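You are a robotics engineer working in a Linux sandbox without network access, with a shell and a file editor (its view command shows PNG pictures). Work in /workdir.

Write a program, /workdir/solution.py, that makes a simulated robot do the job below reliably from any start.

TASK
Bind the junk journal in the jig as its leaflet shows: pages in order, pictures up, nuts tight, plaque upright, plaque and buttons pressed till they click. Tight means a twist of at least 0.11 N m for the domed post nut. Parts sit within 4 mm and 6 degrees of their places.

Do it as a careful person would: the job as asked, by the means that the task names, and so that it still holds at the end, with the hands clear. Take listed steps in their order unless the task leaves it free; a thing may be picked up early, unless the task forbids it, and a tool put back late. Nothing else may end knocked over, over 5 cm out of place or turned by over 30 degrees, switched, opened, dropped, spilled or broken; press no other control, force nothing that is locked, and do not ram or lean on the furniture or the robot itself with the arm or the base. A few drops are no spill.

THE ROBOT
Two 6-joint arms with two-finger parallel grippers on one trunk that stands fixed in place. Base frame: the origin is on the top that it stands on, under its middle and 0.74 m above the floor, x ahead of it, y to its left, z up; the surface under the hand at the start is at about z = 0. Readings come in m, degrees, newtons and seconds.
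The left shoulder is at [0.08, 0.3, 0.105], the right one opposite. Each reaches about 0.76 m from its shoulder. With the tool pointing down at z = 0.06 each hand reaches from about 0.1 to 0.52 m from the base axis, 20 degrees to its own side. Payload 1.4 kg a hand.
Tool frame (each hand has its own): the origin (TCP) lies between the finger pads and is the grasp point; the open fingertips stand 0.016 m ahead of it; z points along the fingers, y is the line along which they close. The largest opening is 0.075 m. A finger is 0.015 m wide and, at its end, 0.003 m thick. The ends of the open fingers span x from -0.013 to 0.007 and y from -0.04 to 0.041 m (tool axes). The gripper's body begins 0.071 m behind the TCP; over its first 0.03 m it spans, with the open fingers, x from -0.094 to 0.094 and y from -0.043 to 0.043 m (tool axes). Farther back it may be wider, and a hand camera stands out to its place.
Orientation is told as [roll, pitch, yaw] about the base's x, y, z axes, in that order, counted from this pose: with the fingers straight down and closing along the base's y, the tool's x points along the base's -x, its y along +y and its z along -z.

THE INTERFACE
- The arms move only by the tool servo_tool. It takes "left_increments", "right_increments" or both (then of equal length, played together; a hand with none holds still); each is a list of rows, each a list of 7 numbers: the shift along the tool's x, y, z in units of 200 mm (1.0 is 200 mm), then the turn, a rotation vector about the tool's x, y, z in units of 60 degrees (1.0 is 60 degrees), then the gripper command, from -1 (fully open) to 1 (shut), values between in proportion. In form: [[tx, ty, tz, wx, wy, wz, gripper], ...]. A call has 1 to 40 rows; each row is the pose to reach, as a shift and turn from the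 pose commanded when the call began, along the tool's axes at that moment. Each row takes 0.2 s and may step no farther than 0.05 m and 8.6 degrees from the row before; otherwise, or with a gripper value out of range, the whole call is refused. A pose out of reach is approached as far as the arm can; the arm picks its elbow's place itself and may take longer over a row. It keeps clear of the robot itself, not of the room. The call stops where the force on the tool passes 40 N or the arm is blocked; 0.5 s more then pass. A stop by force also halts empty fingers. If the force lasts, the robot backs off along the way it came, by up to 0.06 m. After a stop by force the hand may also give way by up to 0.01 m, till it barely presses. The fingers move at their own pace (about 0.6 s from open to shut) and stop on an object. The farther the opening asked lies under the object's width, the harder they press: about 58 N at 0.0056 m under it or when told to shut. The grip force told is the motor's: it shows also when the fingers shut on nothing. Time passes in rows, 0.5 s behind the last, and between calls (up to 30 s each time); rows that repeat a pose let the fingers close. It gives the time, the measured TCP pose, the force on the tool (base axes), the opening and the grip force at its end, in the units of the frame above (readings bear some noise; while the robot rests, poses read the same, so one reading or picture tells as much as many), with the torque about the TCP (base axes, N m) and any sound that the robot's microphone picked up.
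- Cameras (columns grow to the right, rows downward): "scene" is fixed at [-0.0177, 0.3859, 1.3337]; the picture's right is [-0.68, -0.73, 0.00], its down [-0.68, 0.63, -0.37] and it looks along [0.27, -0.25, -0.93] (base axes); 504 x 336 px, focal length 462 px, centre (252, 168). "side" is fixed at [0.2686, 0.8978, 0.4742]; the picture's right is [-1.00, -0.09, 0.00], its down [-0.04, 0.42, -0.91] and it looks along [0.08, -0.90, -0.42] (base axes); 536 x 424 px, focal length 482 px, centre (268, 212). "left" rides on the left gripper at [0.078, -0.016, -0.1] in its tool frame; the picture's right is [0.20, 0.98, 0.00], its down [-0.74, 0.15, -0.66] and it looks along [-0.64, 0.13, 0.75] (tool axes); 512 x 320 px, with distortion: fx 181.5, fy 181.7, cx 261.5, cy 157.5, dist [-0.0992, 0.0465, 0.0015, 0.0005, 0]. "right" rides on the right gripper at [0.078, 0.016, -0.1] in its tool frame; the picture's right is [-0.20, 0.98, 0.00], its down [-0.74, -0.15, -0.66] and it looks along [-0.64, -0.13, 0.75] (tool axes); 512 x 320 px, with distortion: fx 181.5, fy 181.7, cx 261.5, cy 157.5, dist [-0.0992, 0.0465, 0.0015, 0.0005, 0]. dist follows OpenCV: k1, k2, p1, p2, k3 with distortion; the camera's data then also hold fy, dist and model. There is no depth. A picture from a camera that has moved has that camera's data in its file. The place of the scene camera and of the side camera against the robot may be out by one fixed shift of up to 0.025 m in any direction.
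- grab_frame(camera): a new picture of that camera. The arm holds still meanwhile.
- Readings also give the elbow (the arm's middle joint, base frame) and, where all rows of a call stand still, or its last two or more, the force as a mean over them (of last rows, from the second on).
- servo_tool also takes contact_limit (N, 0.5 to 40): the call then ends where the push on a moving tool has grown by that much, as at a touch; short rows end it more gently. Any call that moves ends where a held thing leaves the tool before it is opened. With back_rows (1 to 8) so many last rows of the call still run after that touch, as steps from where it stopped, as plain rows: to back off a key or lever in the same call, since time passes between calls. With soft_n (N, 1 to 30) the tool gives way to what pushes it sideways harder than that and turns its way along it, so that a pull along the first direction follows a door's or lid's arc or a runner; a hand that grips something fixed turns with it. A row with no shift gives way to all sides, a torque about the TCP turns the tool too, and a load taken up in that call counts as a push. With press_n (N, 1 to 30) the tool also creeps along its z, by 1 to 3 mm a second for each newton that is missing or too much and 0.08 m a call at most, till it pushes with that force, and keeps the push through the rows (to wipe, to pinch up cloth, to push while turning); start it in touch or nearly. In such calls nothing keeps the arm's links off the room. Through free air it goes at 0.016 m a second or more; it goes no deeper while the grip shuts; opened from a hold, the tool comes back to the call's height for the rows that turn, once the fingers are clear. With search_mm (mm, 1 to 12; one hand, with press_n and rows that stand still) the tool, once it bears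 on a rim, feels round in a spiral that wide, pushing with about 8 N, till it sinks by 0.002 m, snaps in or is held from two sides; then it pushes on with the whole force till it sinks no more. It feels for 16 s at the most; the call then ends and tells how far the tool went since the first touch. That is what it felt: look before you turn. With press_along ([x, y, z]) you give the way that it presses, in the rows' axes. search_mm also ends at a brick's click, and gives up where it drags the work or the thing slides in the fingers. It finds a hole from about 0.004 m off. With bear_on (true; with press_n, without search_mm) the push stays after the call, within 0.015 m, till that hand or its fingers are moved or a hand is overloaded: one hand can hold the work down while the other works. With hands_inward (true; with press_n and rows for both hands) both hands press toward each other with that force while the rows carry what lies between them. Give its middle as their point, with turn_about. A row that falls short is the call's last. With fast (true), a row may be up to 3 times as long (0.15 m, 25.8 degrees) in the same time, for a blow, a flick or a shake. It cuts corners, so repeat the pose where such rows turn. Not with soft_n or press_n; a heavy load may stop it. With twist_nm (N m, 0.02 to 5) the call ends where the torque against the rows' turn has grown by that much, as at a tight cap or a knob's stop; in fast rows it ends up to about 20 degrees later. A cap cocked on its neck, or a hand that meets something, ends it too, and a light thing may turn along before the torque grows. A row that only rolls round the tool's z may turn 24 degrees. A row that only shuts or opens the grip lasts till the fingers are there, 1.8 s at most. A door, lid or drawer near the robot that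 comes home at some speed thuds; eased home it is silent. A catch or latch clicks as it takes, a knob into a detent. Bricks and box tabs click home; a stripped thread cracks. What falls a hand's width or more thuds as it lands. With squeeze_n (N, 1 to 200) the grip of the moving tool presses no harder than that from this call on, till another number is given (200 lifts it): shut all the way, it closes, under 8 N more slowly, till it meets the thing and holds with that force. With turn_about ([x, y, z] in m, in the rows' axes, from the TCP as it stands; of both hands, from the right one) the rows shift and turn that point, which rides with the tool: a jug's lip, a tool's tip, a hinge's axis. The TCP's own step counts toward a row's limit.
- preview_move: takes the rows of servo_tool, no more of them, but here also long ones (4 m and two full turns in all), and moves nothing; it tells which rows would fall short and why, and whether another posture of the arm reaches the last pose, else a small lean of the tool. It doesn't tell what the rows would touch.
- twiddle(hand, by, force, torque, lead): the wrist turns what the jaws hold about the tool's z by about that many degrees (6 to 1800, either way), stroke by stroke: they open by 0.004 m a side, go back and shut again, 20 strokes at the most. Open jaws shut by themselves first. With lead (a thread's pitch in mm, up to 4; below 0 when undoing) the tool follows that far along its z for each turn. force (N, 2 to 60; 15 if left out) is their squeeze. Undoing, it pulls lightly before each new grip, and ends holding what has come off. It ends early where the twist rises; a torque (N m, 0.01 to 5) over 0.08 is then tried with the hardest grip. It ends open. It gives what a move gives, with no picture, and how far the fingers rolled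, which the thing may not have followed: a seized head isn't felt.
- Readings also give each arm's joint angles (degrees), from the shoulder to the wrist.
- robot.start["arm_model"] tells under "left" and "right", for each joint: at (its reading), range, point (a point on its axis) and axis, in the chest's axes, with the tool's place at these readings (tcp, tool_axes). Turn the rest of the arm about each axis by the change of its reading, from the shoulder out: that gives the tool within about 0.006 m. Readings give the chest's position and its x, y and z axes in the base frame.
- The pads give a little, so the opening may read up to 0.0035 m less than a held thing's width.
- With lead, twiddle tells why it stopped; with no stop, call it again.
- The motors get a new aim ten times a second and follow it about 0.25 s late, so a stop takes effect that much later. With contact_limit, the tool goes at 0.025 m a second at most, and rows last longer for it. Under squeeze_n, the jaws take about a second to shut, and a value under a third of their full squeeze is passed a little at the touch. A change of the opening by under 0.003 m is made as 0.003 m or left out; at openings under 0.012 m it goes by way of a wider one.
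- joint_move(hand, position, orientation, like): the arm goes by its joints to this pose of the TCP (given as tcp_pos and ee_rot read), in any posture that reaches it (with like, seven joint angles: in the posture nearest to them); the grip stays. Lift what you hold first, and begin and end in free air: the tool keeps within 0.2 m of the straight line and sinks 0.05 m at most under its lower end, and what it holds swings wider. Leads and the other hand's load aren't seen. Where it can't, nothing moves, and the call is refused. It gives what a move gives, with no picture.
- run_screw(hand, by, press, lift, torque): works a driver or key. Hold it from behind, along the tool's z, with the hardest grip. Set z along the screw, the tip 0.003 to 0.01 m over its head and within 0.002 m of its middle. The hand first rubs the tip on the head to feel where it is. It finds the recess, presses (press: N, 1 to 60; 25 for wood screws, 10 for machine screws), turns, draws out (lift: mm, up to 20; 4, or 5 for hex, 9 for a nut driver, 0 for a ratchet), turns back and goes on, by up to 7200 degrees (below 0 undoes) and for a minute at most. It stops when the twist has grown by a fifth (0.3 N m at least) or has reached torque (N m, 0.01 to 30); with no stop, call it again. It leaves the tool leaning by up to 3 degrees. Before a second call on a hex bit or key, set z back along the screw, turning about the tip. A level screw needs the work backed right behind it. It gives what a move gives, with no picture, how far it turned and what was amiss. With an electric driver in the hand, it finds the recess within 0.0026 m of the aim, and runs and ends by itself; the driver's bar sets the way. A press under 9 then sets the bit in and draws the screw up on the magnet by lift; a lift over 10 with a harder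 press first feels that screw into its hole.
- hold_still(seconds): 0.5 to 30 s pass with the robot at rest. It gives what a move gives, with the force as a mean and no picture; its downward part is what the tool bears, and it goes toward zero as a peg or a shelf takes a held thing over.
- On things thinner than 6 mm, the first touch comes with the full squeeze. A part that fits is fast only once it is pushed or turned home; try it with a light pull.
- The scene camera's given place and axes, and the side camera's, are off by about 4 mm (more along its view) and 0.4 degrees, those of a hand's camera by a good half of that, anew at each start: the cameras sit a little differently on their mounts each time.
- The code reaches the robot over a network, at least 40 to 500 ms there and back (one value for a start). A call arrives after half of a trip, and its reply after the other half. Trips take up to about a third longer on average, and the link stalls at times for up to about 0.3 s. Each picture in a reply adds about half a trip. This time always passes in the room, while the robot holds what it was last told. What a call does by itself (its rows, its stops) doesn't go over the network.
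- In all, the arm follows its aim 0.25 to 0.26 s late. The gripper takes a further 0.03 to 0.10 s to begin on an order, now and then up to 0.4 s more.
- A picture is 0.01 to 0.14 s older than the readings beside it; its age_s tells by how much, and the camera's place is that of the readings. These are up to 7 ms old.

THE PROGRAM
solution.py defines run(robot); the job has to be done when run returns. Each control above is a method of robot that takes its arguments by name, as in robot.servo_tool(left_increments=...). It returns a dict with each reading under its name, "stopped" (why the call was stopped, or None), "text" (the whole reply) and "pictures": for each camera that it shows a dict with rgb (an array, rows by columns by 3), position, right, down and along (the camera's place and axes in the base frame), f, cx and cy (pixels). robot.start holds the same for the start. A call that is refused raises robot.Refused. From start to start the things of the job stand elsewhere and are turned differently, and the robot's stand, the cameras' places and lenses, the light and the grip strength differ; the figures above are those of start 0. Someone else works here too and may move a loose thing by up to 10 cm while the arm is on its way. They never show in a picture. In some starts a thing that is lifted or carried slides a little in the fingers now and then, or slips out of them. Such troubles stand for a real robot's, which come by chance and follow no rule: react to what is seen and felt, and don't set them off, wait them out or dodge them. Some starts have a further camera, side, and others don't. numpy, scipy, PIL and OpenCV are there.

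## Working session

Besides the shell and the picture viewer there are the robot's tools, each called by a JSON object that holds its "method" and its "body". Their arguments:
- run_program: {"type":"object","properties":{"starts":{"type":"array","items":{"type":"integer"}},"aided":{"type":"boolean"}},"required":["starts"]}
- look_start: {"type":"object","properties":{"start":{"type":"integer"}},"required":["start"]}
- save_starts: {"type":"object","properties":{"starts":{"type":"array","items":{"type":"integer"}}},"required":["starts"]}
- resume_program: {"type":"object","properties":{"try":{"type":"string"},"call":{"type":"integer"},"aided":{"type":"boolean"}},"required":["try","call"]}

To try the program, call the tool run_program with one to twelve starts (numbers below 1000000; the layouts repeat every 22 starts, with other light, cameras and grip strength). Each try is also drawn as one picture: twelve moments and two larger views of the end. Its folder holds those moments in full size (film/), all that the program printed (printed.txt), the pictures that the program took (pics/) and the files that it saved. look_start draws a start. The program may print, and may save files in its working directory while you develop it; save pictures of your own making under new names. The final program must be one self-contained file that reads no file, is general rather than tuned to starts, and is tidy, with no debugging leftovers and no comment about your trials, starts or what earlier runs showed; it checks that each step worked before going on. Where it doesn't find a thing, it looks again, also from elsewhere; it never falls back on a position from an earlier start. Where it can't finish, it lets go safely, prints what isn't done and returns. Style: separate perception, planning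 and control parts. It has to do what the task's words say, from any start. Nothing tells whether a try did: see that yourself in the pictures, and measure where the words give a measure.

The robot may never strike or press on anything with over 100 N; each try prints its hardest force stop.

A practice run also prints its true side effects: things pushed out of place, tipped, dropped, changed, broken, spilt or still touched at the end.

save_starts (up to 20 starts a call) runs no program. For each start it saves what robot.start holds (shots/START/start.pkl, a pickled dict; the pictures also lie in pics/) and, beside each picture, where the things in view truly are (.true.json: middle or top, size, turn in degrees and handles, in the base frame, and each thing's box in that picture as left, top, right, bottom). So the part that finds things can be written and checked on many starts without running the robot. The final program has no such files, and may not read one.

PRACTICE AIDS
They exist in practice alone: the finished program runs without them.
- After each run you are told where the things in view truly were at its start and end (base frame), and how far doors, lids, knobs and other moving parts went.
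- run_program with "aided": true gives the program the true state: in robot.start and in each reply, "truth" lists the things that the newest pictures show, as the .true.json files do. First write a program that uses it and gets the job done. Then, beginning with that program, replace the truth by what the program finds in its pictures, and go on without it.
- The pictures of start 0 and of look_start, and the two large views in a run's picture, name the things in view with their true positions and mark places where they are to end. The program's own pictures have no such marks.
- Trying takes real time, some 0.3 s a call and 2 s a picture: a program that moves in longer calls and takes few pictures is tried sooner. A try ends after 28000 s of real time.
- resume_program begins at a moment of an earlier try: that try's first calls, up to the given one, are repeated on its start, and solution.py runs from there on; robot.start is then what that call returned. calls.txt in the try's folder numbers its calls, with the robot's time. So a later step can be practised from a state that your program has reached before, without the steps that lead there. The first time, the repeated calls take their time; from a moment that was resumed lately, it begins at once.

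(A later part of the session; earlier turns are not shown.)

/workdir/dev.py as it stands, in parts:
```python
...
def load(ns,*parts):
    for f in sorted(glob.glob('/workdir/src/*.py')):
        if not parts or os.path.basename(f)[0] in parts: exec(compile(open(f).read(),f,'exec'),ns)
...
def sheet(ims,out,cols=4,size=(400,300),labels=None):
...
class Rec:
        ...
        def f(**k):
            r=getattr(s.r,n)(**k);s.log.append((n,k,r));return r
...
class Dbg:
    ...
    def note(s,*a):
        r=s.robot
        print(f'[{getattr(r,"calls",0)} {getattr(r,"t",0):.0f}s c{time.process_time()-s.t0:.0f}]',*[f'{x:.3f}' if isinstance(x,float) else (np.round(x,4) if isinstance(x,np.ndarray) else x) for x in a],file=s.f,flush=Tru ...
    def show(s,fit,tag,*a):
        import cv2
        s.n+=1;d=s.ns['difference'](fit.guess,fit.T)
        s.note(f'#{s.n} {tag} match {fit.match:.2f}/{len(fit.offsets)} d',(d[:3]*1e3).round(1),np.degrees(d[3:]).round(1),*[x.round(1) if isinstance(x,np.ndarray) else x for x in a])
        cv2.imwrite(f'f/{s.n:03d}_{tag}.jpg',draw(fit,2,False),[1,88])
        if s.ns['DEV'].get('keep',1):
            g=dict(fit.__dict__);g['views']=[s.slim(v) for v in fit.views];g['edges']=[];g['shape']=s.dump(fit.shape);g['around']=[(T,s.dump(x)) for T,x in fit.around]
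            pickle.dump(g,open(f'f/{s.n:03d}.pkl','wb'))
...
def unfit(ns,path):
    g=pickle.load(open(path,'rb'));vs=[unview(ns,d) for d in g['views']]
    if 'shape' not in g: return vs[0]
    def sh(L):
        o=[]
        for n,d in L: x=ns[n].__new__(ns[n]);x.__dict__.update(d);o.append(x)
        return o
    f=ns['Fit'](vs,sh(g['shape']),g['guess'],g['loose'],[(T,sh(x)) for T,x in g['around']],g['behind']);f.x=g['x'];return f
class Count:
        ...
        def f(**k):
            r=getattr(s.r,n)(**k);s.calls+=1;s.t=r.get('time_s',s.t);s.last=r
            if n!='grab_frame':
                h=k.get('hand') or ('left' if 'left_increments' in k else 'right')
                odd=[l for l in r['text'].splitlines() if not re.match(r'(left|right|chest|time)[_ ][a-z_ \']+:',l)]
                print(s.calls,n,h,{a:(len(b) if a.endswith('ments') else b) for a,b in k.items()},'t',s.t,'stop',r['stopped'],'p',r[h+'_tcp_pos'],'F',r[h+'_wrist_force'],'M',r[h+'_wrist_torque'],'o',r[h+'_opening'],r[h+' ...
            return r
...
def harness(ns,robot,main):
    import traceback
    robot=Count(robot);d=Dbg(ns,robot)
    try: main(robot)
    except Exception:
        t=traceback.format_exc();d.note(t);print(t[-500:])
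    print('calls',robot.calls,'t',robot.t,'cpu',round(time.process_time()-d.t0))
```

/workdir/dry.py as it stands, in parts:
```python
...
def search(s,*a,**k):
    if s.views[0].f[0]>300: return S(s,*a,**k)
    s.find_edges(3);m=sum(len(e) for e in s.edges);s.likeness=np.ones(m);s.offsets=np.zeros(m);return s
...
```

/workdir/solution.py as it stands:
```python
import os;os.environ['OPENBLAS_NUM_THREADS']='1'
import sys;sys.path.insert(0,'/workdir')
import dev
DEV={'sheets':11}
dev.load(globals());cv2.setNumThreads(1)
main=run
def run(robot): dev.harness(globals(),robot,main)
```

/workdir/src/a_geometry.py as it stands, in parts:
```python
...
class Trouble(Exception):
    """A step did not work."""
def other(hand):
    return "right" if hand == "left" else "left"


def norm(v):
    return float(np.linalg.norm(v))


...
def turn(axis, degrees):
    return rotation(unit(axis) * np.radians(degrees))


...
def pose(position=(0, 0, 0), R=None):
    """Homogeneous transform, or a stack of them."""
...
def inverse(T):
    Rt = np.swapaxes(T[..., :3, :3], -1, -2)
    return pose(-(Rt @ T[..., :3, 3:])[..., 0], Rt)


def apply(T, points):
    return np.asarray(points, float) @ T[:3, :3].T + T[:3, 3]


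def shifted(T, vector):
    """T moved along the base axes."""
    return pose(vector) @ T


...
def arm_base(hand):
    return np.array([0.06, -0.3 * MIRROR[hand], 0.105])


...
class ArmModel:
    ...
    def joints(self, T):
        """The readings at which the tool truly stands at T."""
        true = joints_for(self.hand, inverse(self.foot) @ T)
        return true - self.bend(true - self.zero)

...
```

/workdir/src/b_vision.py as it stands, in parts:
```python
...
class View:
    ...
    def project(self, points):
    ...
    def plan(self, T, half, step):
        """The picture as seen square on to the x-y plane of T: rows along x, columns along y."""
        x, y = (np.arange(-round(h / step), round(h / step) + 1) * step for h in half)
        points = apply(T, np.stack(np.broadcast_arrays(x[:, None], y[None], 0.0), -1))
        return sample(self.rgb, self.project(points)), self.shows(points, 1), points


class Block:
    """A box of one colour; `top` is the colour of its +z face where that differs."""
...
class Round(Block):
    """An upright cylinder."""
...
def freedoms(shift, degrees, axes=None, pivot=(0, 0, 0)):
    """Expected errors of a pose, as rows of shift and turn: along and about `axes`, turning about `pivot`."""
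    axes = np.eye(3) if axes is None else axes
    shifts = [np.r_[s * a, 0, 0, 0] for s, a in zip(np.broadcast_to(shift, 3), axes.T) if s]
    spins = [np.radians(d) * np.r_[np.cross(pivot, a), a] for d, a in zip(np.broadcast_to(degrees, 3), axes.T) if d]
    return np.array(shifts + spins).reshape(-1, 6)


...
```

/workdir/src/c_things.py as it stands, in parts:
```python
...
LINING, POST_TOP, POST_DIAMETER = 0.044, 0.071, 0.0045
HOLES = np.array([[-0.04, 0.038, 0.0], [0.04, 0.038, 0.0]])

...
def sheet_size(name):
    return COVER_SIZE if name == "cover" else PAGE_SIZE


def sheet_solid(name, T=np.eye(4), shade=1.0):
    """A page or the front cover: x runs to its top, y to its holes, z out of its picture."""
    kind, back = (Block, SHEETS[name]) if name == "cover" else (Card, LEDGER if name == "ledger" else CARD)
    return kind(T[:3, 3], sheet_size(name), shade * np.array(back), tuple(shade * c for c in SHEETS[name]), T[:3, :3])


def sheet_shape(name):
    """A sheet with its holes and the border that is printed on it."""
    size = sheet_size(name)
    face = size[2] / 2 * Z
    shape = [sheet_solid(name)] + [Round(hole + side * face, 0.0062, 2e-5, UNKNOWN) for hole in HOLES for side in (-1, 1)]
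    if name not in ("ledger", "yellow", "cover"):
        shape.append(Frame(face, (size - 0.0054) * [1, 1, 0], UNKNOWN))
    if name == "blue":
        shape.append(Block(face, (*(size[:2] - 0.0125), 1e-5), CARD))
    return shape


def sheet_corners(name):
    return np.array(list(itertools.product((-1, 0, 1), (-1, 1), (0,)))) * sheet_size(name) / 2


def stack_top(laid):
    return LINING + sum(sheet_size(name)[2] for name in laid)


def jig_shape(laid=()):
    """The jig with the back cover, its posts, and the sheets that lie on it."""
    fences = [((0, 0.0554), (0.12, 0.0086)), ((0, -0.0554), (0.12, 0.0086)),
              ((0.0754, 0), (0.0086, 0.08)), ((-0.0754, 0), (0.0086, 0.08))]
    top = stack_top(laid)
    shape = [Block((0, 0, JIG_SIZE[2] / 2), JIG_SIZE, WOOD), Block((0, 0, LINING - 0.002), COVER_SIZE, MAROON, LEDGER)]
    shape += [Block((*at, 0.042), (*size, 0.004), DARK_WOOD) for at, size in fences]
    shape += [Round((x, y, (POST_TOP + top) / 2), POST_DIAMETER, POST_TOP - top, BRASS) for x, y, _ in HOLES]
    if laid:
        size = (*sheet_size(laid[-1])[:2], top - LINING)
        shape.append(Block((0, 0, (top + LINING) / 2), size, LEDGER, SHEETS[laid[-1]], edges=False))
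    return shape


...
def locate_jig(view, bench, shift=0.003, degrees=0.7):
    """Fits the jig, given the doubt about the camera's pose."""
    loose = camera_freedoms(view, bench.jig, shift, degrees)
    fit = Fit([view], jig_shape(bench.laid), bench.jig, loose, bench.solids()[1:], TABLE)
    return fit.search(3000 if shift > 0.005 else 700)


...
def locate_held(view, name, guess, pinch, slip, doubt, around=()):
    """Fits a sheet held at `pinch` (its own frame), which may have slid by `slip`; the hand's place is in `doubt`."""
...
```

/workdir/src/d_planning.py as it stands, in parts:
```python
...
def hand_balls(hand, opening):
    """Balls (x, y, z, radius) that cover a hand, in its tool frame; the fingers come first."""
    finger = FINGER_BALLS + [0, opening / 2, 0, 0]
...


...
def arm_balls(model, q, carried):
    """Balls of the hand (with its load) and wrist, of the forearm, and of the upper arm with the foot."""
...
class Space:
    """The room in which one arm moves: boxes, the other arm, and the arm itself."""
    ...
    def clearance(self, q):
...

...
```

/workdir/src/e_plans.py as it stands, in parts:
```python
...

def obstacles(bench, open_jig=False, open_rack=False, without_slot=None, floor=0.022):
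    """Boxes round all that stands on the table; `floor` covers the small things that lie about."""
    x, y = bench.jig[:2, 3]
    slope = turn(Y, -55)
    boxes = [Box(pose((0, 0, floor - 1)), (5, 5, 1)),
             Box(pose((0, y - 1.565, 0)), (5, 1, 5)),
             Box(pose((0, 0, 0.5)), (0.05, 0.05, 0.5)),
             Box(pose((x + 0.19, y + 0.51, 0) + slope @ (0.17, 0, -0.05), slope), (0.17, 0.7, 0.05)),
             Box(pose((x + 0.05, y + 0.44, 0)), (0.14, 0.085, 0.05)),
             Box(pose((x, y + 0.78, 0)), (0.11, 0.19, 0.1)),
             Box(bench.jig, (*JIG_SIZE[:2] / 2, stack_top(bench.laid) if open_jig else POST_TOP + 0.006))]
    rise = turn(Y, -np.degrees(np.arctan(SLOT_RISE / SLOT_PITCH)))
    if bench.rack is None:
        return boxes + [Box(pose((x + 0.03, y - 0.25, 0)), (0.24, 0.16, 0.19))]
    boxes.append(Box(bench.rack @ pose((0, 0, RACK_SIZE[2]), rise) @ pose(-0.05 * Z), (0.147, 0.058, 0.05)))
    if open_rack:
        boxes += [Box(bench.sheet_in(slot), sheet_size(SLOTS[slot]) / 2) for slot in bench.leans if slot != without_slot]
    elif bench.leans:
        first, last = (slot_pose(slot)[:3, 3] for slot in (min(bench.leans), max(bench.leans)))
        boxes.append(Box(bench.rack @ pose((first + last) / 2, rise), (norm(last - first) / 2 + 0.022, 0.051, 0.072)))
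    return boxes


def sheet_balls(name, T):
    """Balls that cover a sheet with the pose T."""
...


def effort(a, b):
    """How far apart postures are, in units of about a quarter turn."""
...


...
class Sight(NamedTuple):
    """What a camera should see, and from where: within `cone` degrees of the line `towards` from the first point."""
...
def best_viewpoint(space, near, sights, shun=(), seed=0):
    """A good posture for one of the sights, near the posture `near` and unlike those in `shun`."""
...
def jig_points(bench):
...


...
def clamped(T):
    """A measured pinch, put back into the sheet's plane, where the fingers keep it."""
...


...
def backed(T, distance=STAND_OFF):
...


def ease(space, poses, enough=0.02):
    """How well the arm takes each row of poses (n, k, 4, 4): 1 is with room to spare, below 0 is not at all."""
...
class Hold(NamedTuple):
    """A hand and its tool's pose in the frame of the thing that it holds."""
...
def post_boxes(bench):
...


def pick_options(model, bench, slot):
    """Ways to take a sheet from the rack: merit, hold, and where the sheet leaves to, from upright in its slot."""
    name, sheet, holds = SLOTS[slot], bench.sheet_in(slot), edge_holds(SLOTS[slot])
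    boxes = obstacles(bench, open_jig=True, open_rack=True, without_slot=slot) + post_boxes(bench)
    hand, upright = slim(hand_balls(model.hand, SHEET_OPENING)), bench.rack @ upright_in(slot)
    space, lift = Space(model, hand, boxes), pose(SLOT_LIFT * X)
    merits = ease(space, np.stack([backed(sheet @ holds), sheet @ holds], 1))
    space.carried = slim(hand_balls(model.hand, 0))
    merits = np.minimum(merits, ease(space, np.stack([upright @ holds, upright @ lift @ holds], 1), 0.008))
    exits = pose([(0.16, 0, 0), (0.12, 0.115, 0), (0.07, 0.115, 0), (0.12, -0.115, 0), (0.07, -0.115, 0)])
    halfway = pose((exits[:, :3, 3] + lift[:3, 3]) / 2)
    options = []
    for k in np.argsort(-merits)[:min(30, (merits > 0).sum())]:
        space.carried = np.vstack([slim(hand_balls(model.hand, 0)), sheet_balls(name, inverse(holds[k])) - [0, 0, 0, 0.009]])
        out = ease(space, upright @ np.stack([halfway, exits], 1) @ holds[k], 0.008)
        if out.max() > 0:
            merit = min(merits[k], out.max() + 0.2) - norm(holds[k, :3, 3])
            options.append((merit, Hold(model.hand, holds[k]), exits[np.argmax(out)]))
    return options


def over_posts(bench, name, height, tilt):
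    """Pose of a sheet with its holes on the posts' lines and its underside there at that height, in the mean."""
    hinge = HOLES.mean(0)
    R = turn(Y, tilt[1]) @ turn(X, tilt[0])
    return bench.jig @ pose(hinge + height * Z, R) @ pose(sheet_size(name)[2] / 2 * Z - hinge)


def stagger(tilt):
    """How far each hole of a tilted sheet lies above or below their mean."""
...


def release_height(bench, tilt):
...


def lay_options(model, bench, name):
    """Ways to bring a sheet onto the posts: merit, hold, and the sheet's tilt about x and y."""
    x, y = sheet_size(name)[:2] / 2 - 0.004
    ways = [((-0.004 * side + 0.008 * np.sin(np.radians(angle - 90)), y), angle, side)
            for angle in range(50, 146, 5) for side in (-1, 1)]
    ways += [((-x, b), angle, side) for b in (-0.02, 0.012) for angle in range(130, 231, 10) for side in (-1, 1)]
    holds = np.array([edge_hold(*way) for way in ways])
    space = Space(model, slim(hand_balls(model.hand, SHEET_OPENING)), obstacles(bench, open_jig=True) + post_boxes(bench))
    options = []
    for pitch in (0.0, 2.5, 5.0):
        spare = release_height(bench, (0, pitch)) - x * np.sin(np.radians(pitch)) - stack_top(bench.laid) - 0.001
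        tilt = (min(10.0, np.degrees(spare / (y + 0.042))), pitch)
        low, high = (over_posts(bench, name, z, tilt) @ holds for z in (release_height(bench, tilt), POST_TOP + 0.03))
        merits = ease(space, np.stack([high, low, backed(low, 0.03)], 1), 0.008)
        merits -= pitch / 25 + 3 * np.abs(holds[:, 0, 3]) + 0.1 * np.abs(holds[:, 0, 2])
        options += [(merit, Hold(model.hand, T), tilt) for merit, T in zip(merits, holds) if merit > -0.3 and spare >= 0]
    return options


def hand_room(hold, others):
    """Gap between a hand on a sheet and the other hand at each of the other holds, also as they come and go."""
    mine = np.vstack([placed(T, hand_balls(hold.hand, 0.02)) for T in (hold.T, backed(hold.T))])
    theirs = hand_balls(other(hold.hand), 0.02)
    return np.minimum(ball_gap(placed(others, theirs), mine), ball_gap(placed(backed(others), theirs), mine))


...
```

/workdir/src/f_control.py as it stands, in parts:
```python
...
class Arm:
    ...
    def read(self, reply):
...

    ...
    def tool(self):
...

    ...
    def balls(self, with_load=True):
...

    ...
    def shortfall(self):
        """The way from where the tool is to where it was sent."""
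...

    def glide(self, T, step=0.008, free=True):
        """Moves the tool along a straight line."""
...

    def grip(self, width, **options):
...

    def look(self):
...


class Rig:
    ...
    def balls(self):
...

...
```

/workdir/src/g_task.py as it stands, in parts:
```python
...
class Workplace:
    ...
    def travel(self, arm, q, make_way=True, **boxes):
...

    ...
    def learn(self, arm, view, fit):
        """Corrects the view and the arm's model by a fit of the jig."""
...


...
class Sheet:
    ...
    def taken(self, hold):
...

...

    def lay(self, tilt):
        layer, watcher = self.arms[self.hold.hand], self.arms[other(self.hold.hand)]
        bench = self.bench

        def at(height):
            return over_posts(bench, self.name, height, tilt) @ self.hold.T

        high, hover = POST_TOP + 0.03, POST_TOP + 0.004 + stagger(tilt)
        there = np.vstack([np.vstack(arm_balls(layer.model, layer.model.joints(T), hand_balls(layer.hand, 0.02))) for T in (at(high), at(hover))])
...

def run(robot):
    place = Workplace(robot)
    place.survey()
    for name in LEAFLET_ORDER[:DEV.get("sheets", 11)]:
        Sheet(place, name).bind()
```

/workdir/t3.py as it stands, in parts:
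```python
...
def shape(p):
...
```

{"method": "run_program", "body": {"starts": [0,7,1]}}

```text
start 0: the program ran to its end; ended at 192 s after 82 calls; force stops 0; side effects: jj page0 is still touched; picture: runs/012_start0/film.png
truly, at the start (base frame, m): blue card page middle [0.396, -0.116, 0.098], turned -90.0 degrees; ledger page middle [0.243, -0.117, 0.074], turned -90.0 degrees; red card page middle [0.472, -0.116, 0.11], turned -90.0 degrees; green card page middle [0.345, -0.116, 0.09], turned -90.0 degrees; ledger page middle [0.268, -0.117, 0.078], turned -90.0 degrees; pink card page middle [0.447, -0.116, 0.106], turned -90.0 degrees; ledger page middle [0.294, -0.117, 0.082], turned -90.0 degrees; yellow card page middle [0.37, -0.116, 0.094], turned -90.0 degrees; purple card page middle [0.421, -0.116, 0.102], turned -90.0 degrees; ledger page middle [0.319, -0.117, 0.086], turned -90.0 degrees; front cover middle [0.496, -0.115, 0.117], turned -90.0 degrees; spine strip middle [0.41, 0.375, 0.018], turned -90.0 degrees; brass washer middle [0.45, 0.295, 0.018], turned 90.0 degrees; brass washer middle [0.405, 0.295, 0.018], turned 90.0 degrees; domed post nut middle [0.438, 0.44, 0.009], turned 126.0 degrees; snap button middle [0.284, 0.063, 0.004], turned -160.0 degrees
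truly, at the end (base frame, m): blue card page middle [0.319, 0.143, 0.055], turned -90.0 degrees; ledger page middle [0.243, -0.117, 0.074], turned -90.0 degrees; red card page middle [0.472, -0.116, 0.11], turned -90.0 degrees; green card page middle [0.345, -0.116, 0.09], turned -90.0 degrees; ledger page middle [0.268, -0.117, 0.078], turned -90.0 degrees; pink card page middle [0.447, -0.116, 0.106], turned -90.0 degrees; ledger page middle [0.294, -0.117, 0.082], turned -90.0 degrees; yellow card page middle [0.37, -0.116, 0.094], turned -90.0 degrees; purple card page middle [0.421, -0.116, 0.102], turned -90.0 degrees; ledger page middle [0.319, -0.117, 0.086], turned -90.0 degrees; front cover middle [0.496, -0.115, 0.117], turned -90.0 degrees; spine strip middle [0.41, 0.375, 0.018], turned -90.0 degrees; brass washer middle [0.45, 0.295, 0.018], turned 90.0 degrees; brass washer middle [0.405, 0.295, 0.018], turned 90.0 degrees; domed post nut middle [0.438, 0.44, 0.009], turned 126.0 degrees; snap button middle [0.284, 0.063, 0.004], turned -160.0 degrees
Traceback (most recent call last):
  File "/workdir/dev.py", line 91, in harness
    try: main(robot)
         ~~~~^^^^^^^
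  File "/workdir/src/g_task.py", line 194, in run
    Sheet(place, name).bind()
    ~~~~~~~~~~~~~~~~~~~~~~~^^
  File "/workdir/src/g_task.py", line 81, in bind
    self.lay(tilt)
    ~~~~~~~~^^^^^^
  File "/workdir/src/g_task.py", line 185, in lay
    raise Trouble("not down")
<run_path>.Trouble: not down

calls 82 t 191.8 cpu 10

start 7: the program ran to its end; ended at 244 s after 102 calls; force stops 0; side effects: none; picture: runs/012_start7/film.png
truly, at the start (base frame, m): blue card page middle [0.343, -0.487, 0.098], turned -80.0 degrees; ledger page middle [0.192, -0.514, 0.074], turned -80.0 degrees; red card page middle [0.419, -0.474, 0.11], turned -80.0 degrees; green card page middle [0.293, -0.496, 0.09], turned -80.0 degrees; ledger page middle [0.218, -0.509, 0.078], turned -80.0 degrees; pink card page middle [0.393, -0.478, 0.106], turned -80.0 degrees; ledger page middle [0.243, -0.505, 0.082], turned -80.0 degrees; yellow card page middle [0.318, -0.492, 0.094], turned -80.0 degrees; purple card page middle [0.368, -0.483, 0.102], turned -80.0 degrees; ledger page middle [0.268, -0.5, 0.086], turned -80.0 degrees; front cover middle [0.443, -0.47, 0.117], turned -80.0 degrees; spine strip middle [0.397, -0.051, 0.018], turned -96.0 degrees; brass washer middle [0.429, -0.135, 0.018], turned 84.0 degrees; brass washer middle [0.384, -0.13, 0.018], turned 84.0 degrees; domed post nut middle [0.464, -0.345, 0.009], turned -11.0 degrees; snap button middle [0.177, -0.286, 0.004], turned -16.0 degrees
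truly, at the end (base frame, m): blue card page middle [0.319, -0.257, 0.045], turned -90.0 degrees; ledger page middle [0.319, -0.256, 0.056], turned -90.0 degrees; red card page middle [0.419, -0.474, 0.11], turned -80.0 degrees; green card page middle [0.293, -0.496, 0.09], turned -80.0 degrees; ledger page middle [0.218, -0.509, 0.078], turned -80.0 degrees; pink card page middle [0.393, -0.478, 0.106], turned -80.0 degrees; ledger page middle [0.243, -0.505, 0.082], turned -80.0 degrees; yellow card page middle [0.318, -0.492, 0.094], turned -80.0 degrees; purple card page middle [0.368, -0.483, 0.102], turned -80.0 degrees; ledger page middle [0.268, -0.5, 0.086], turned -80.0 degrees; front cover middle [0.443, -0.47, 0.117], turned -80.0 degrees; spine strip middle [0.397, -0.051, 0.018], turned -96.0 degrees; brass washer middle [0.429, -0.135, 0.018], turned 84.0 degrees; brass washer middle [0.384, -0.13, 0.018], turned 84.0 degrees; domed post nut middle [0.464, -0.345, 0.009], turned -11.0 degrees; snap button middle [0.177, -0.286, 0.004], turned -16.0 degrees
Traceback (most recent call last):
  File "/workdir/dev.py", line 91, in harness
    try: main(robot)
         ~~~~^^^^^^^
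  File "/workdir/src/g_task.py", line 194, in run
    Sheet(place, name).bind()
    ~~~~~~~~~~~~~~~~~~~~~~~^^
  File "/workdir/src/g_task.py", line 81, in bind
    self.lay(tilt)
    ~~~~~~~~^^^^^^
  File "/workdir/src/g_task.py", line 185, in lay
    raise Trouble("not down")
<run_path>.Trouble: not down

calls 102 t 243.5 cpu 12

start 1: the program ran to its end; ended at 329 s after 148 calls; force stops 0; side effects: none; picture: runs/012_start1/film.png
truly, at the start (base frame, m): blue card page middle [0.373, -0.212, 0.098], turned -83.0 degrees; ledger page middle [0.222, -0.234, 0.074], turned -83.0 degrees; red card page middle [0.449, -0.203, 0.11], turned -83.0 degrees; green card page middle [0.323, -0.219, 0.09], turned -83.0 degrees; ledger page middle [0.247, -0.229, 0.078], turned -83.0 degrees; pink card page middle [0.424, -0.206, 0.106], turned -83.0 degrees; ledger page middle [0.267, -0.226, 0.082], turned -83.0 degrees; yellow card page middle [0.348, -0.215, 0.094], turned -83.0 degrees; purple card page middle [0.399, -0.209, 0.102], turned -83.0 degrees; ledger page middle [0.298, -0.224, 0.086], turned -83.0 degrees; front cover middle [0.466, -0.198, 0.117], turned -82.0 degrees; spine strip middle [0.31, 0.275, 0.018], turned -90.0 degrees; brass washer middle [0.35, 0.195, 0.018], turned 90.0 degrees; brass washer middle [0.305, 0.195, 0.018], turned 90.0 degrees; domed post nut middle [0.389, 0.128, 0.009], turned 15.0 degrees; snap button middle [0.091, 0.093, 0.004], turned -178.0 degrees
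truly, at the end (base frame, m): blue card page middle [0.22, 0.043, 0.045], turned -90.0 degrees; ledger page middle [0.22, 0.043, 0.046], turned -90.0 degrees; red card page middle [0.449, -0.203, 0.11], turned -83.0 degrees; green card page middle [0.323, -0.219, 0.09], turned -83.0 degrees; ledger page middle [0.247, -0.229, 0.078], turned -83.0 degrees; pink card page middle [0.424, -0.206, 0.106], turned -83.0 degrees; ledger page middle [0.267, -0.226, 0.082], turned -83.0 degrees; yellow card page middle [0.348, -0.215, 0.094], turned -83.0 degrees; purple card page middle [0.399, -0.209, 0.102], turned -83.0 degrees; ledger page middle [0.298, -0.225, 0.086], turned -83.0 degrees; front cover middle [0.466, -0.198, 0.117], turned -82.0 degrees; spine strip middle [0.31, 0.275, 0.018], turned -90.0 degrees; brass washer middle [0.35, 0.195, 0.018], turned 90.0 degrees; domed post nut middle [0.389, 0.128, 0.009], turned 15.0 degrees; snap button middle [0.091, 0.093, 0.004], turned -178.0 degrees; domed post nut middle [0.238, 0.125, 0.009], turned -147.0 degrees
Traceback (most recent call last):
  File "/workdir/dev.py", line 91, in harness
    try: main(robot)
         ~~~~^^^^^^^
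  File "/workdir/src/g_task.py", line 194, in run
    Sheet(place, name).bind()
    ~~~~~~~~~~~~~~~~~~~~~~~^^
  File "/workdir/src/g_task.py", line 81, in bind
    self.lay(tilt)
    ~~~~~~~~^^^^^^
  File "/workdir/src/g_task.py", line 185, in lay
    raise Trouble("not down")
<run_path>.Trouble: not down

calls 148 t 328.8 cpu 14
```

```bash
cd /workdir; for s in 0 7 1; do grep -e over -e laid -e ' jig ' runs/012_start$s/log.txt | grep -v -e learnt -e scene| cut -c1-150; echo; done
```

```text
[69 173s c9] #21 jig match 0.59/448 d [-0.9  0.7 -0. ] [0.  0.1 0. ]
[71 179s c9] #22 over match 0.60/476 d [2.6 0.4 1.9] [-0.6  0.1  0.4] holes [  3.5   0.9 102.2   3.5   1.5 102.3]
[74 182s c10] #23 over match 0.56/413 d [0.6 0.9 2. ] [-0.5  0.1  0.1] holes [-1.1  1.  74.2 -1.1  0.8 74.5]
[77 185s c10] #24 over match 0.56/412 d [-0.1  0.1  2. ] [-0.5  0.1  0. ] holes [-0.6  0.4 75.8 -0.6  0.4 75.3]
[79 188s c10] #25 over match 0.56/417 d [-0.1  0.3  2.3] [-0.6  0.1  0.1] holes [-0.2  0.2 72.  -0.3 -0.7 73.3]
[82 192s c10] #26 laid match 0.53/410 d [-0.4  3.3 10.9] [11.6  0.3  0.2] holes [-0.5  2.4 63.3 -0.5  2.6 62.9]

[58 154s c9] #20 jig match 0.55/455 d [-0.9  1.5 -0.1] [0.1 0.1 0.2]
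[60 163s c10] #21 over match 0.46/465 d [-6.1 -1.7  0.7] [-0.2  0.  -3.9] holes [ -1.8   0.2 101.3  -2.   -5.   99.9]
[63 166s c10] #22 over match 0.40/422 d [0.9 0.6 0.4] [ 0.  -0.1 -0.1] holes [ 0.4  0.3 76.8  0.4  0.  77. ]
[65 168s c10] #23 over match 0.39/416 d [ 0.1 -0.1  0.8] [-0.   0.   0.1] holes [ 0.5 -1.4 72.   0.5 -1.2 72.7]
[68 172s c10] #24 laid match 0.35/412 d [-0.4  3.1  0.1] [-0.2  0.7  0.1] holes [-0.5  3.  45.  -0.5  3.1 44. ]
[92 227s c12] #29 jig match 0.37/443 d [-0.   1.3  0.1] [ 0.2 -0.   0.2]
[94 234s c12] #30 over match 0.49/166 d [1.5 1.2 0.4] [-0.2 -0.1  0.3] holes [  1.4   1.3 100.7   1.4   1.9 100.6]
[97 238s c12] #31 over match 0.54/150 d [ 0.5 -0.   0.9] [-0.2 -0.1  0. ] holes [ 0.2 -0.4 77.6  0.2 -0.4 77.6]
[99 240s c12] #32 over match 0.55/148 d [-0.4 -0.   1.3] [-0.3 -0.  -0.1] holes [ 0.  -0.9 72.8  0.  -1.2 73.4]
[102 244s c12] #33 laid match 0.38/148 d [-0.9  0.9 10.5] [12.4  0.9  0. ] holes [-0.9 -0.1 64.8 -0.9  0.1 63.5]

[70 176s c10] #21 jig match 0.53/397 d [-0.3 -0.3  0.2] [-0.1  0.  -0.1]
[72 184s c11] #22 over match 0.42/445 d [ 0.9 -0.8  1.7] [-0.4  0.1  0.2] holes [  1.3  -2.1 103.    1.3  -1.7 102.9]
[75 188s c11] #23 over match 0.36/392 d [-1.9 -0.6  1. ] [-0.2  0.1 -0.3] holes [-2.5 -0.4 75.3 -2.5 -1.2 75.6]
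[78 191s c11] #24 over match 0.36/396 d [-0.1 -0.3  1.3] [-0.2  0.  -0.1] holes [ 0.9  0.2 76.6  0.9  0.1 76.4]
[81 194s c11] #25 over match 0.36/394 d [-0.1  0.2  1.1] [-0.3  0.   0.1] holes [-0.   0.9 76.2 -0.   1.1 76.2]
[84 198s c11] #26 over match 0.35/394 d [0.9 0.4 0.8] [-0.2 -0.   0.2] holes [ 0.3  1.1 75.2  0.3  1.1 75.8]
[87 201s c11] #27 over match 0.38/393 d [0.1 0.3 0.7] [-0.2  0.   0.1] holes [-3.2  0.4 75.4 -3.2  0.1 75.1]
[90 204s c11] #28 over match 0.35/393 d [-0.9 -0.6  0.7] [-0.1  0.1 -0.2] holes [-1.8 -0.8 77.  -1.9 -1.5 76.4]
[92 207s c11] #29 over match 0.33/384 d [-0.5 -0.8  1.1] [-0.3  0.  -0.1] holes [-1.1 -1.  70.1 -1.1 -2.3 71.2]
[95 211s c12] #30 laid match 0.29/330 d [ 0.1 -1.9 -4.4] [-5.5  0.3 -0.2] holes [ 0.2 -1.9 36.6  0.2 -2.2 36.2]
[129 301s c14] #36 jig match 0.36/449 d [ 0.3  0.7 -0.1] [-0.  -0.1  0. ]
[131 308s c14] #37 over match 0.47/170 d [ 0.2 -2.2  2.3] [-0.5  0.   0.5] holes [  1.   -2.6 102.8   1.   -1.5 103.2]
[134 312s c14] #38 over match 0.55/152 d [-0.8 -0.4  3.2] [-0.6  0.1 -0.3] holes [-0.8 -0.5 75.5 -0.8 -1.  75.6]
[137 315s c14] #39 over match 0.55/150 d [-0.2 -0.2  3. ] [-0.5  0.   0. ] holes [ 0.7 -0.3 73.8  0.7 -0.5 74.4]
[140 319s c14] #40 over match 0.55/151 d [-0.5 -0.1  3.1] [-0.6  0.1 -0.1] holes [-0.9 -0.1 76.3 -0.9 -0.2 76.3]
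[143 322s c14] #41 over match 0.55/151 d [ 0.1 -0.2  2.9] [-0.5  0.1 -0. ] holes [-0.4  0.1 76.2 -0.4  0.2 76.1]
[145 325s c14] #42 over match 0.49/148 d [ 0.1 -0.2  2.9] [-0.5  0.1  0.1] holes [-0.4  0.6 69.5 -0.4 -0.6 71.8]
[148 329s c14] #43 laid match 0.37/146 d [0.3 1.5 4.9] [ 5.7 -0.2 -0.1] holes [ 0.3  1.4 54.   0.3  1.2 54.3]
```

```bash
cd /workdir; cat > pl.py <<'EOF'
"""pl.py cols run:n ... : raw crops round the two holes + overview"""
import dev,glob,sys;dev.load(globals())
ims=[];lab=[]
for a in sys.argv[2:]:
    r,n=a.split(':');d=glob.glob(f'runs/*{r}')[-1];f=dev.unfit(globals(),f'{d}/f/{int(n):03d}.pkl');v=f.views[0];T=f.T
    if len(f.shape)>7 and f.shape[0].half[2]>.01: T=T@pose(.071*Z)
    im,ok,_=v.plan(T@pose(.01*Y),(.085,.075),.0004);im=np.ascontiguousarray(im[::-1,::-1,::-1].astype(np.uint8))
    for h in HOLES: cv2.drawMarker(im,(int(round((im.shape[1]-1)/2-(h[1]-.01)/.0004)),int(round((im.shape[0]-1)/2-h[0]/.0004))),(0,255,0),0,3)
    ims.append(im);lab.append(a)
dev.sheet(ims,'v/a.png',int(sys.argv[1]),(377,425),lab)
EOF
python pl.py 4 012_start0:21 012_start0:24 012_start0:25 012_start0:26 012_start7:29 012_start7:31 012_start7:32 012_start7:33 012_start1:36 012_start1:41 012_start1:42 012_start1:43
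```

```text
(no output)
```

View /workdir/v/a.png

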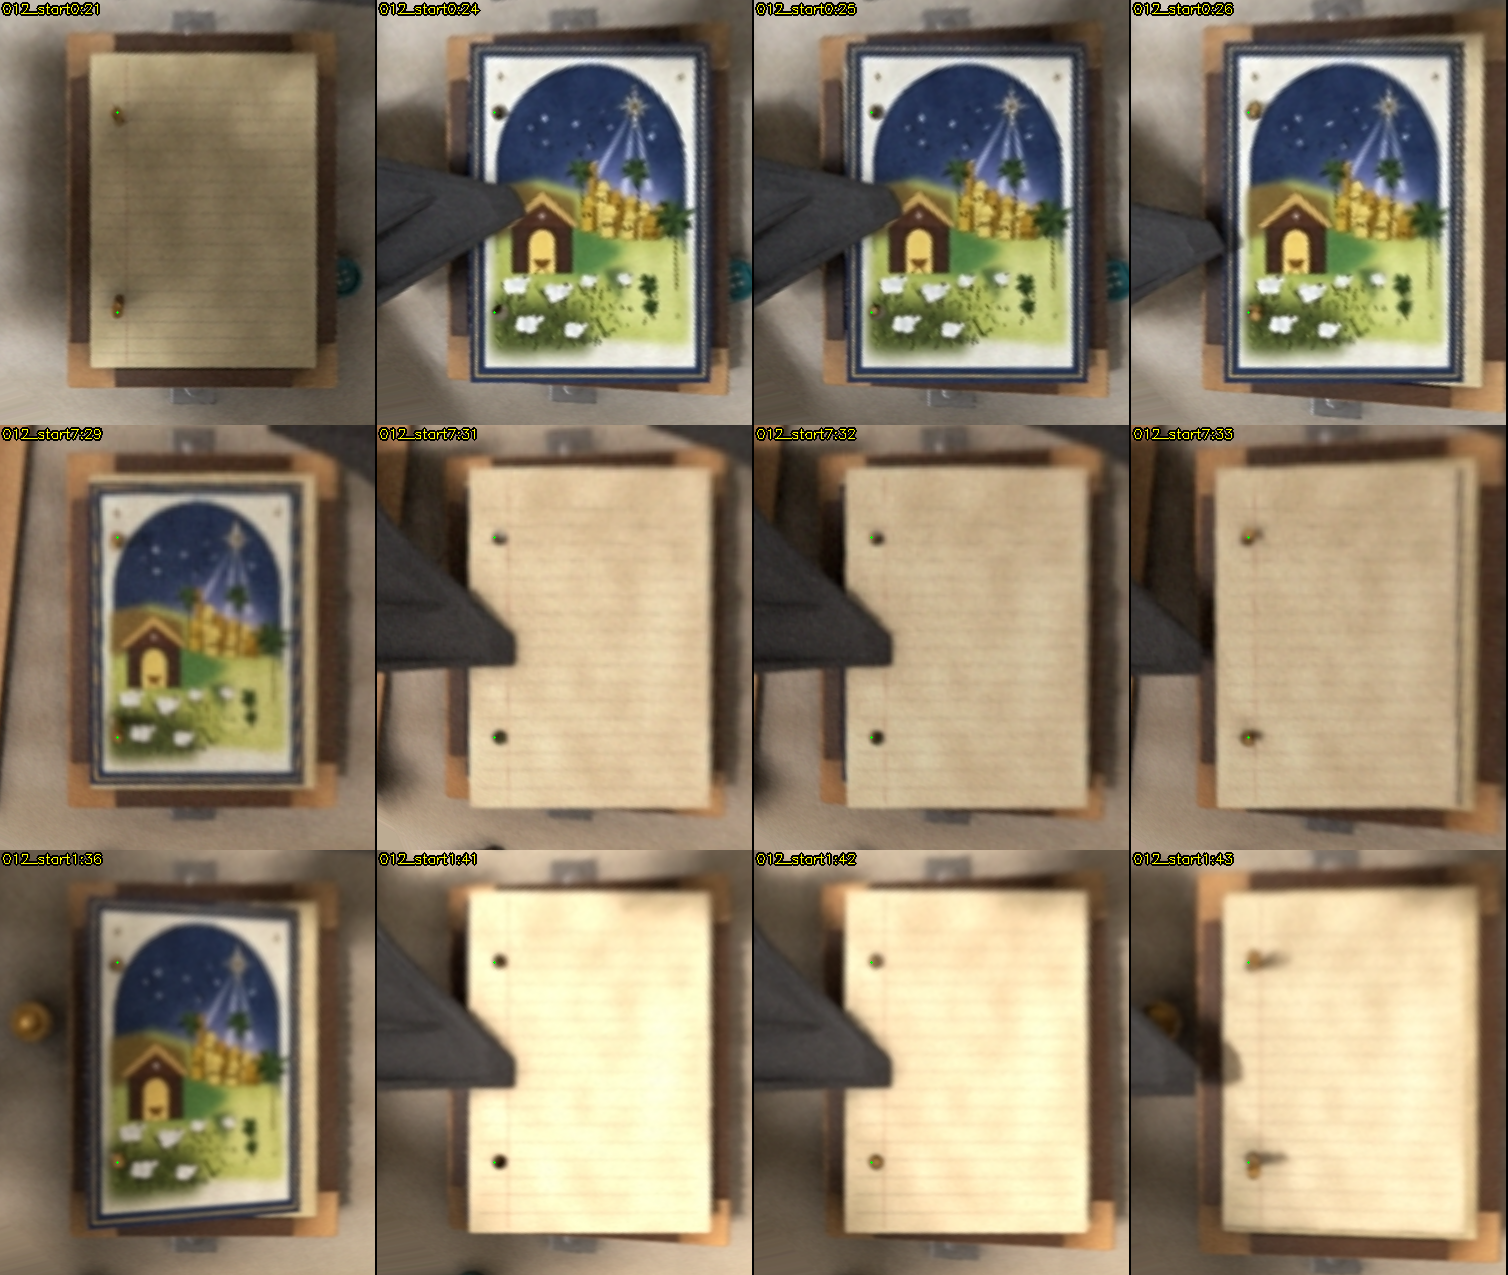

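```bash
cd /workdir; cat > t15.py <<'EOF'
import dev,glob,sys;dev.load(globals())
def cen(v,T,r=.005,sgn=None):
    im,ok,P=v.plan(T,(r,r),.0002);g=im.mean(-1);yy,xx=np.mgrid[:g.shape[0],:g.shape[1]]-g.shape[0]//2;rr=np.hypot(xx,yy)*.0002
    bg=np.median(g[(rr>.0042)&(rr<.005)]);w=np.abs(g-bg)*(rr<.0045);m=w>.5*w.max();return (np.array([yy[m].mean(),xx[m].mean()])*.2).round(2),round(2*np.sqrt(m.sum()/np.pi)*.2,1)
for r,ns in (('011_start0',(20,21,26,27,32)),('011_start1',(39,44)),('012_start7',(30,31,32)),('012_start1',(37,38,39,41))):
  for n in ns:
    f=dev.unfit(globals(),f'runs/{r}/f/{n:03d}.pkl');print(r,n,[cen(f.views[0],f.T@pose(h)) for h in HOLES],(apply(inverse(f.T),f.views[0].eye)).round(2))
ims=[]
for r,n in (('012_start0',21),('012_start7',20),('012_start1',21),('010_start0',24)):
    f=dev.unfit(globals(),f'runs/{r}/f/{n:03d}.pkl');v=f.views[0]
    for h in HOLES:
        c=v.project(apply(f.T,h+.06*Z));g=np.stack(np.meshgrid(np.arange(-120,120),np.arange(-120,120)),-1)/7+c
        im=np.ascontiguousarray(np.clip(cv2.remap(v.rgb,g.astype(np.float32),None,cv2.INTER_CUBIC)*1.3,0,255).astype(np.uint8)[...,::-1])
        for z in (.044,.071):
            for a in range(0,360,30):
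                p=(v.project(apply(f.T,h+z*Z+.00225*turn(Z,a)@X))-c)*7+120;cv2.circle(im,tuple(int(round(x)) for x in p),1,(0,255,0) if z>.05 else (255,0,0),-1)
        ims.append(im)
dev.sheet(ims,'v/a.png',4,(300,300))
EOF
python t15.py
```

```text
011_start0 20 [(array([-0.05, -1.87]), np.float64(5.9)), (array([ 0.07, -1.95]), np.float64(5.7))] [-0.01  0.09  0.14]
011_start0 21 [(array([-0.78, -2.18]), np.float64(5.1)), (array([-0.1 , -1.94]), np.float64(5.8))] [ 0.02  0.06 -0.15]
011_start0 26 [(array([0.02, 0.39]), np.float64(6.4)), (array([-0.07,  0.44]), np.float64(6.6))] [-0.04  0.09  0.13]
011_start0 27 [(array([-0.3 , -2.01]), np.float64(5.5)), (array([-0.09, -1.98]), np.float64(5.8))] [ 0.03  0.06 -0.15]
011_start0 32 [(array([-0.04, -1.74]), np.float64(6.0)), (array([-1.21, -1.81]), np.float64(4.6))] [-0.    0.04  0.16]
011_start1 39 [(array([-0.09, -1.68]), np.float64(6.2)), (array([ 0.2 , -1.52]), np.float64(6.1))] [ 0.    0.03 -0.16]
011_start1 44 [(array([-0.93, -1.17]), np.float64(6.9)), (array([ 0.19, -1.68]), np.float64(6.3))] [ 0.02 -0.05  0.15]
012_start7 30 [(array([ 0.87, -2.37]), np.float64(4.3)), (array([-0.26, -2.02]), np.float64(5.4))] [0.02 0.06 0.18]
012_start7 31 [(array([ 0.08, -2.06]), np.float64(5.3)), (array([-0.86, -1.93]), np.float64(4.6))] [0.02 0.07 0.2 ]
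012_start7 32 [(array([-0.15, -2.2 ]), np.float64(5.1)), (array([-0.67, -2.41]), np.float64(4.4))] [0.02 0.07 0.21]
012_start1 37 [(array([ 0.22, -1.98]), np.float64(5.4)), (array([ 0.55, -2.02]), np.float64(5.5))] [0.01 0.06 0.18]
012_start1 38 [(array([ 0.13, -2.17]), np.float64(5.1)), (array([ 0.23, -2.31]), np.float64(4.8))] [0.01 0.07 0.2 ]
012_start1 39 [(array([ 0.19, -2.13]), np.float64(5.2)), (array([ 0.45, -2.3 ]), np.float64(4.8))] [0.01 0.07 0.2 ]
012_start1 41 [(array([ 0.15, -2.13]), np.float64(5.1)), (array([ 0.42, -2.2 ]), np.float64(5.0))] [0.01 0.07 0.2 ]
```

View /workdir/v/a.png

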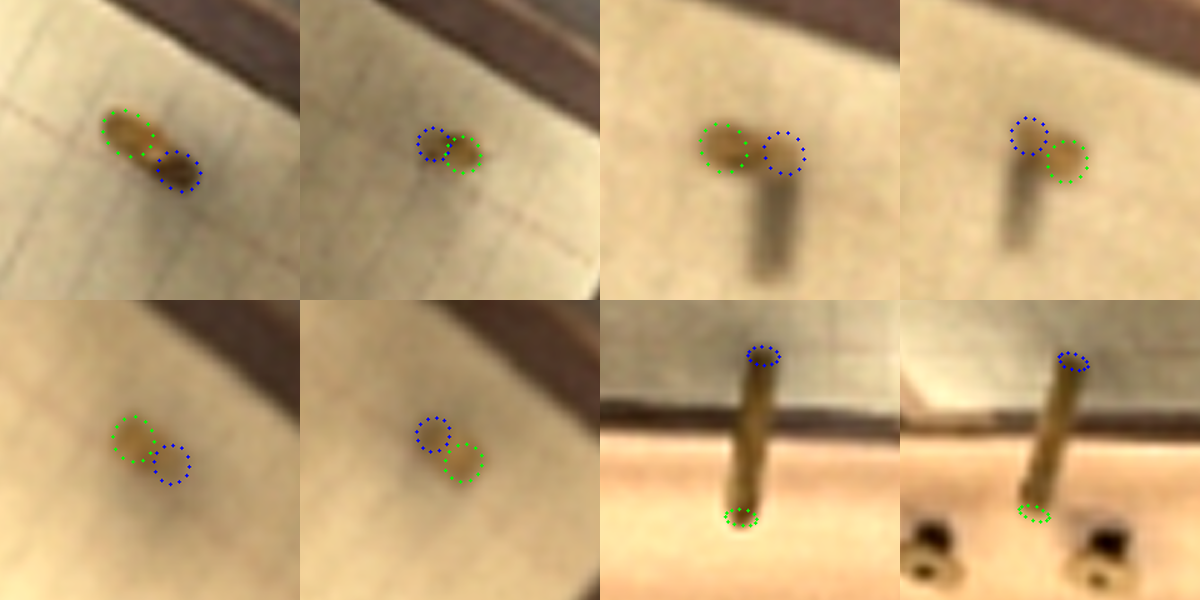

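```bash
cd /workdir
python - <<'EOF'
p='/workdir/src/c_things.py';s=open(p).read()
s=s.replace("HOLES = np.array([[-0.04","POSTS = np.array([[-0.04")
s=s.replace('''def sheet_solid(''','''def sheet_holes(name):
    return POSTS if name == "cover" else POSTS - 0.002 * Y


def sheet_solid(''')
s=s.replace("Round(hole + side * face, 0.0062, 2e-5, UNKNOWN) for hole in HOLES for","Round(hole + side * face, 0.0057, 2e-5, UNKNOWN) for hole in sheet_holes(name) for")
s=s.replace("for x, y, _ in HOLES]","for x, y, _ in POSTS]")
s=s.replace("shape.append(Block((0, 0, (top + LINING) / 2), size","shape.append(Block((0, (POSTS - sheet_holes(laid[-1]))[0, 1], (top + LINING) / 2), size")
open(p,'w').write(s)
p='/workdir/src/e_plans.py';s=open(p).read()
s=s.replace("HOLES","POSTS")
s=s.replace('''    hinge = POSTS.mean(0)
    R = turn(Y, tilt[1]) @ turn(X, tilt[0])
    return bench.jig @ pose(hinge + height * Z, R) @ pose(sheet_size(name)[2] / 2 * Z - hinge)''','''    R = turn(Y, tilt[1]) @ turn(X, tilt[0])
    return bench.jig @ pose(POSTS.mean(0) + height * Z, R) @ pose(sheet_size(name)[2] / 2 * Z - sheet_holes(name).mean(0))''')
s=s.replace('''    ways += [((-x, b), angle, side) for b in (-0.02, 0.012) for angle in range(130, 231, 10) for side in (-1, 1)]\n''','')
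s=s.replace('''def hand_room(''','''def waiting_posture(space, bench, high):
    """A posture like `high`, swung aside so far that the jig is open to view."""
    radius = norm(space.model.tool(high)[:2, 3] - arm_base(space.model.hand)[:2])
    q = high + np.outer([1, -1], np.eye(6)[0]) * np.degrees(0.16 / radius)
    outward = -MIRROR[space.model.hand] * (space.model.tool(q)[:, 1, 3] - bench.jig[1, 3])
    return q[np.argmax(np.minimum(space.clearance(q), 0.03) + 0.05 * outward)]


def plan_push(model, bench, tool):
    """Poses over and on the stack for pushing it down between the posts, with the tool turned about as it is."""
    spot = apply(bench.jig, POSTS.mean(0))
    attitudes = np.array([turn(X, steep) @ turn(Z, swing) @ tool[:3, :3]
                          for steep in (10, 20, 30, 45) for swing in (-20, -10, 0, 10)])
    poses = np.stack([pose(spot + height * Z, attitudes) @ pose(-FINGER_REACH * Z)
                      for height in (POST_TOP + 0.016, stack_top(bench.laid) + 0.002)], 1)
    boxes = obstacles(bench, open_jig=True)[:-3] + obstacles(bench)[-2:] + post_boxes(bench)
    merits = ease(Space(model, hand_balls(model.hand, 0), boxes), poses, 0.015)
    return poses[np.argmax(merits - 0.3 * effort(model.joints(poses[:, 0]), model.joints(tool)).clip(0, 9))]


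def hand_room(''')
s=s.replace('''    boxes = obstacles(bench, open_jig=True)[:-3] + obstacles(bench)[-2:] + post_boxes(bench)
    merits = ease(Space(model, hand_balls(model.hand, 0), boxes), poses, 0.015)
    return poses[np.argmax(merits - 0.3 * effort(model.joints(poses[:, 0]), model.joints(tool)).clip(0, 9))]''','''    space = Space(model, hand_balls(model.hand, 0), obstacles(bench, jig_top=0.0) + post_boxes(bench))
    merits = ease(space, poses, 0.015) - 0.3 * np.nan_to_num(effort(model.joints(poses[:, 0]), model.joints(tool)))
    return poses[np.argmax(merits)]''')
s=s.replace("def obstacles(bench, open_jig=False,","def obstacles(bench, jig_top=POST_TOP + 0.006,").replace("stack_top(bench.laid) if open_jig else POST_TOP + 0.006","jig_top").replace("open_jig=True","jig_top=stack_top(bench.laid)")
open(p,'w').write(s)
p='/workdir/src/g_task.py';s=open(p).read()
a=s.index('    def lay(');b=s.index('def run(')
s=s[:a]+'''    def over(self, height, tilt):
        """The tool's pose that has the holes on the posts' lines at that height."""
        return over_posts(self.bench, self.name, height, tilt) @ self.hold.T

    def lay(self, tilt):
        place, bench = self.place, self.bench
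        layer, watcher = self.arms[self.hold.hand], self.arms[other(self.hold.hand)]
        high, hover = POST_TOP + 0.03, POST_TOP + 0.004 + stagger(tilt)
        push = plan_push(layer.model, bench, self.over(hover, tilt))
        postures = layer.model.joints(np.array([self.over(high, tilt), self.over(hover, tilt), push[0]]))
        place.travel(layer, waiting_posture(Space(layer.model, layer.carried, obstacles(bench)), bench, postures[0]))
        there = np.vstack([layer.balls(), sheet_balls(self.name, over_posts(bench, self.name, high, tilt)) * [1, 1, 1, 0]][:1]
                          + [np.vstack(arm_balls(layer.model, q, hand_balls(layer.hand, 0.02))) for q in postures])
        points = apply(over_posts(bench, self.name, hover, tilt), [0.013 * Y, *POSTS, *POSTS, *sheet_corners(self.name)])
        sight = Sight(np.vstack([points, jig_points(bench)]), Z + 0.15 * Y, 12, (0.14, 0.22))
        space = Space(watcher.model, hand_balls(watcher.hand, 0), obstacles(bench, jig_top=high + 0.005), there)
        watcher.grip(0.0)
        place.travel(watcher, best_viewpoint(space, watcher.q, [sight]))
        view = watcher.look()
        jig = locate_jig(view, bench)
        show(jig, "jig")  #DBG
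        place.learn(watcher, view, jig)
        drift = view.T @ inverse(watcher.tool @ watcher.model.mount)

        def measure(slip):
            view = watcher.look()
            view.T = drift @ view.T
            fit = locate_held(view, self.name, layer.tool @ inverse(clamped(self.hold.T)), self.hold.T[:3, 3], slip, 0.0012)
            misses = apply(inverse(bench.jig) @ fit.T, sheet_holes(self.name)) - POSTS
            show(fit, "over", self.name, misses.ravel() * 1000)  #DBG
            self.taken(Hold(layer.hand, inverse(fit.T) @ layer.tool))
            return np.linalg.norm(misses[:, :2], axis=1).max()

        place.travel(layer, postures[0], make_way=False, jig_top=stack_top(bench.laid))
        measure(0.004)
        for _ in range(6):
            layer.glide(self.over(hover + 0.008, tilt), 0.005)
            layer.glide(self.over(hover, tilt), 0.002)
            if measure(0.0015) < 0.0011:
                break
        layer.glide(self.over(release_height(bench, tilt), tilt), 0.0015, free=False)
        measure(0.0015)
        layer.grip(0.01)
        layer.load = NO_BALLS
        layer.glide(backed(layer.tool, 0.032), 0.005)
        layer.glide(shifted(layer.tool, 0.025 * Z))
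        layer.grip(0.0)
        layer.glide(push[0])
        layer.glide(push[1], 0.005, free=False)
        note("push short", (layer.shortfall * 1e3).round(1))  #DBG
        short = -layer.shortfall[2]
        layer.glide(push[0])
        view = watcher.look()
        view.T = drift @ view.T
        flat = over_posts(bench, self.name, stack_top(bench.laid), (0, 0))
        fit = Fit([view], sheet_shape(self.name), flat, freedoms((0.001, 0.001, 0.001), (0.5, 0.5, 0.7))).search(500)
        show(fit, "laid", self.name, (apply(inverse(bench.jig) @ fit.T, sheet_holes(self.name)) - POSTS).ravel() * 1000)  #DBG
        if short > 0.012:
            raise Trouble("not down")
        bench.laid.append(self.name)


'''.replace("np.vstack([layer.balls(), sheet_balls(self.name, over_posts(bench, self.name, high, tilt)) * [1, 1, 1, 0]][:1]","np.vstack([layer.balls()]")+s[b:]
open(p,'w').write(s)
p='/workdir/dev.py';s=open(p).read()
s=s.replace("print(t[-500:])","print(t.splitlines()[-1])")
open(p,'w').write(s)
EOF
for s in 0 7 1 11; do python dry.py $s; done
```

```text
calls 496 t 940.8999999999983 cpu 31
calls 510 t 1040.4999999999977 cpu 35
calls 574 t 1066.199999999998 cpu 36
Trouble: the left arm can't go straight there
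calls 407 t 847.5 cpu 27
```

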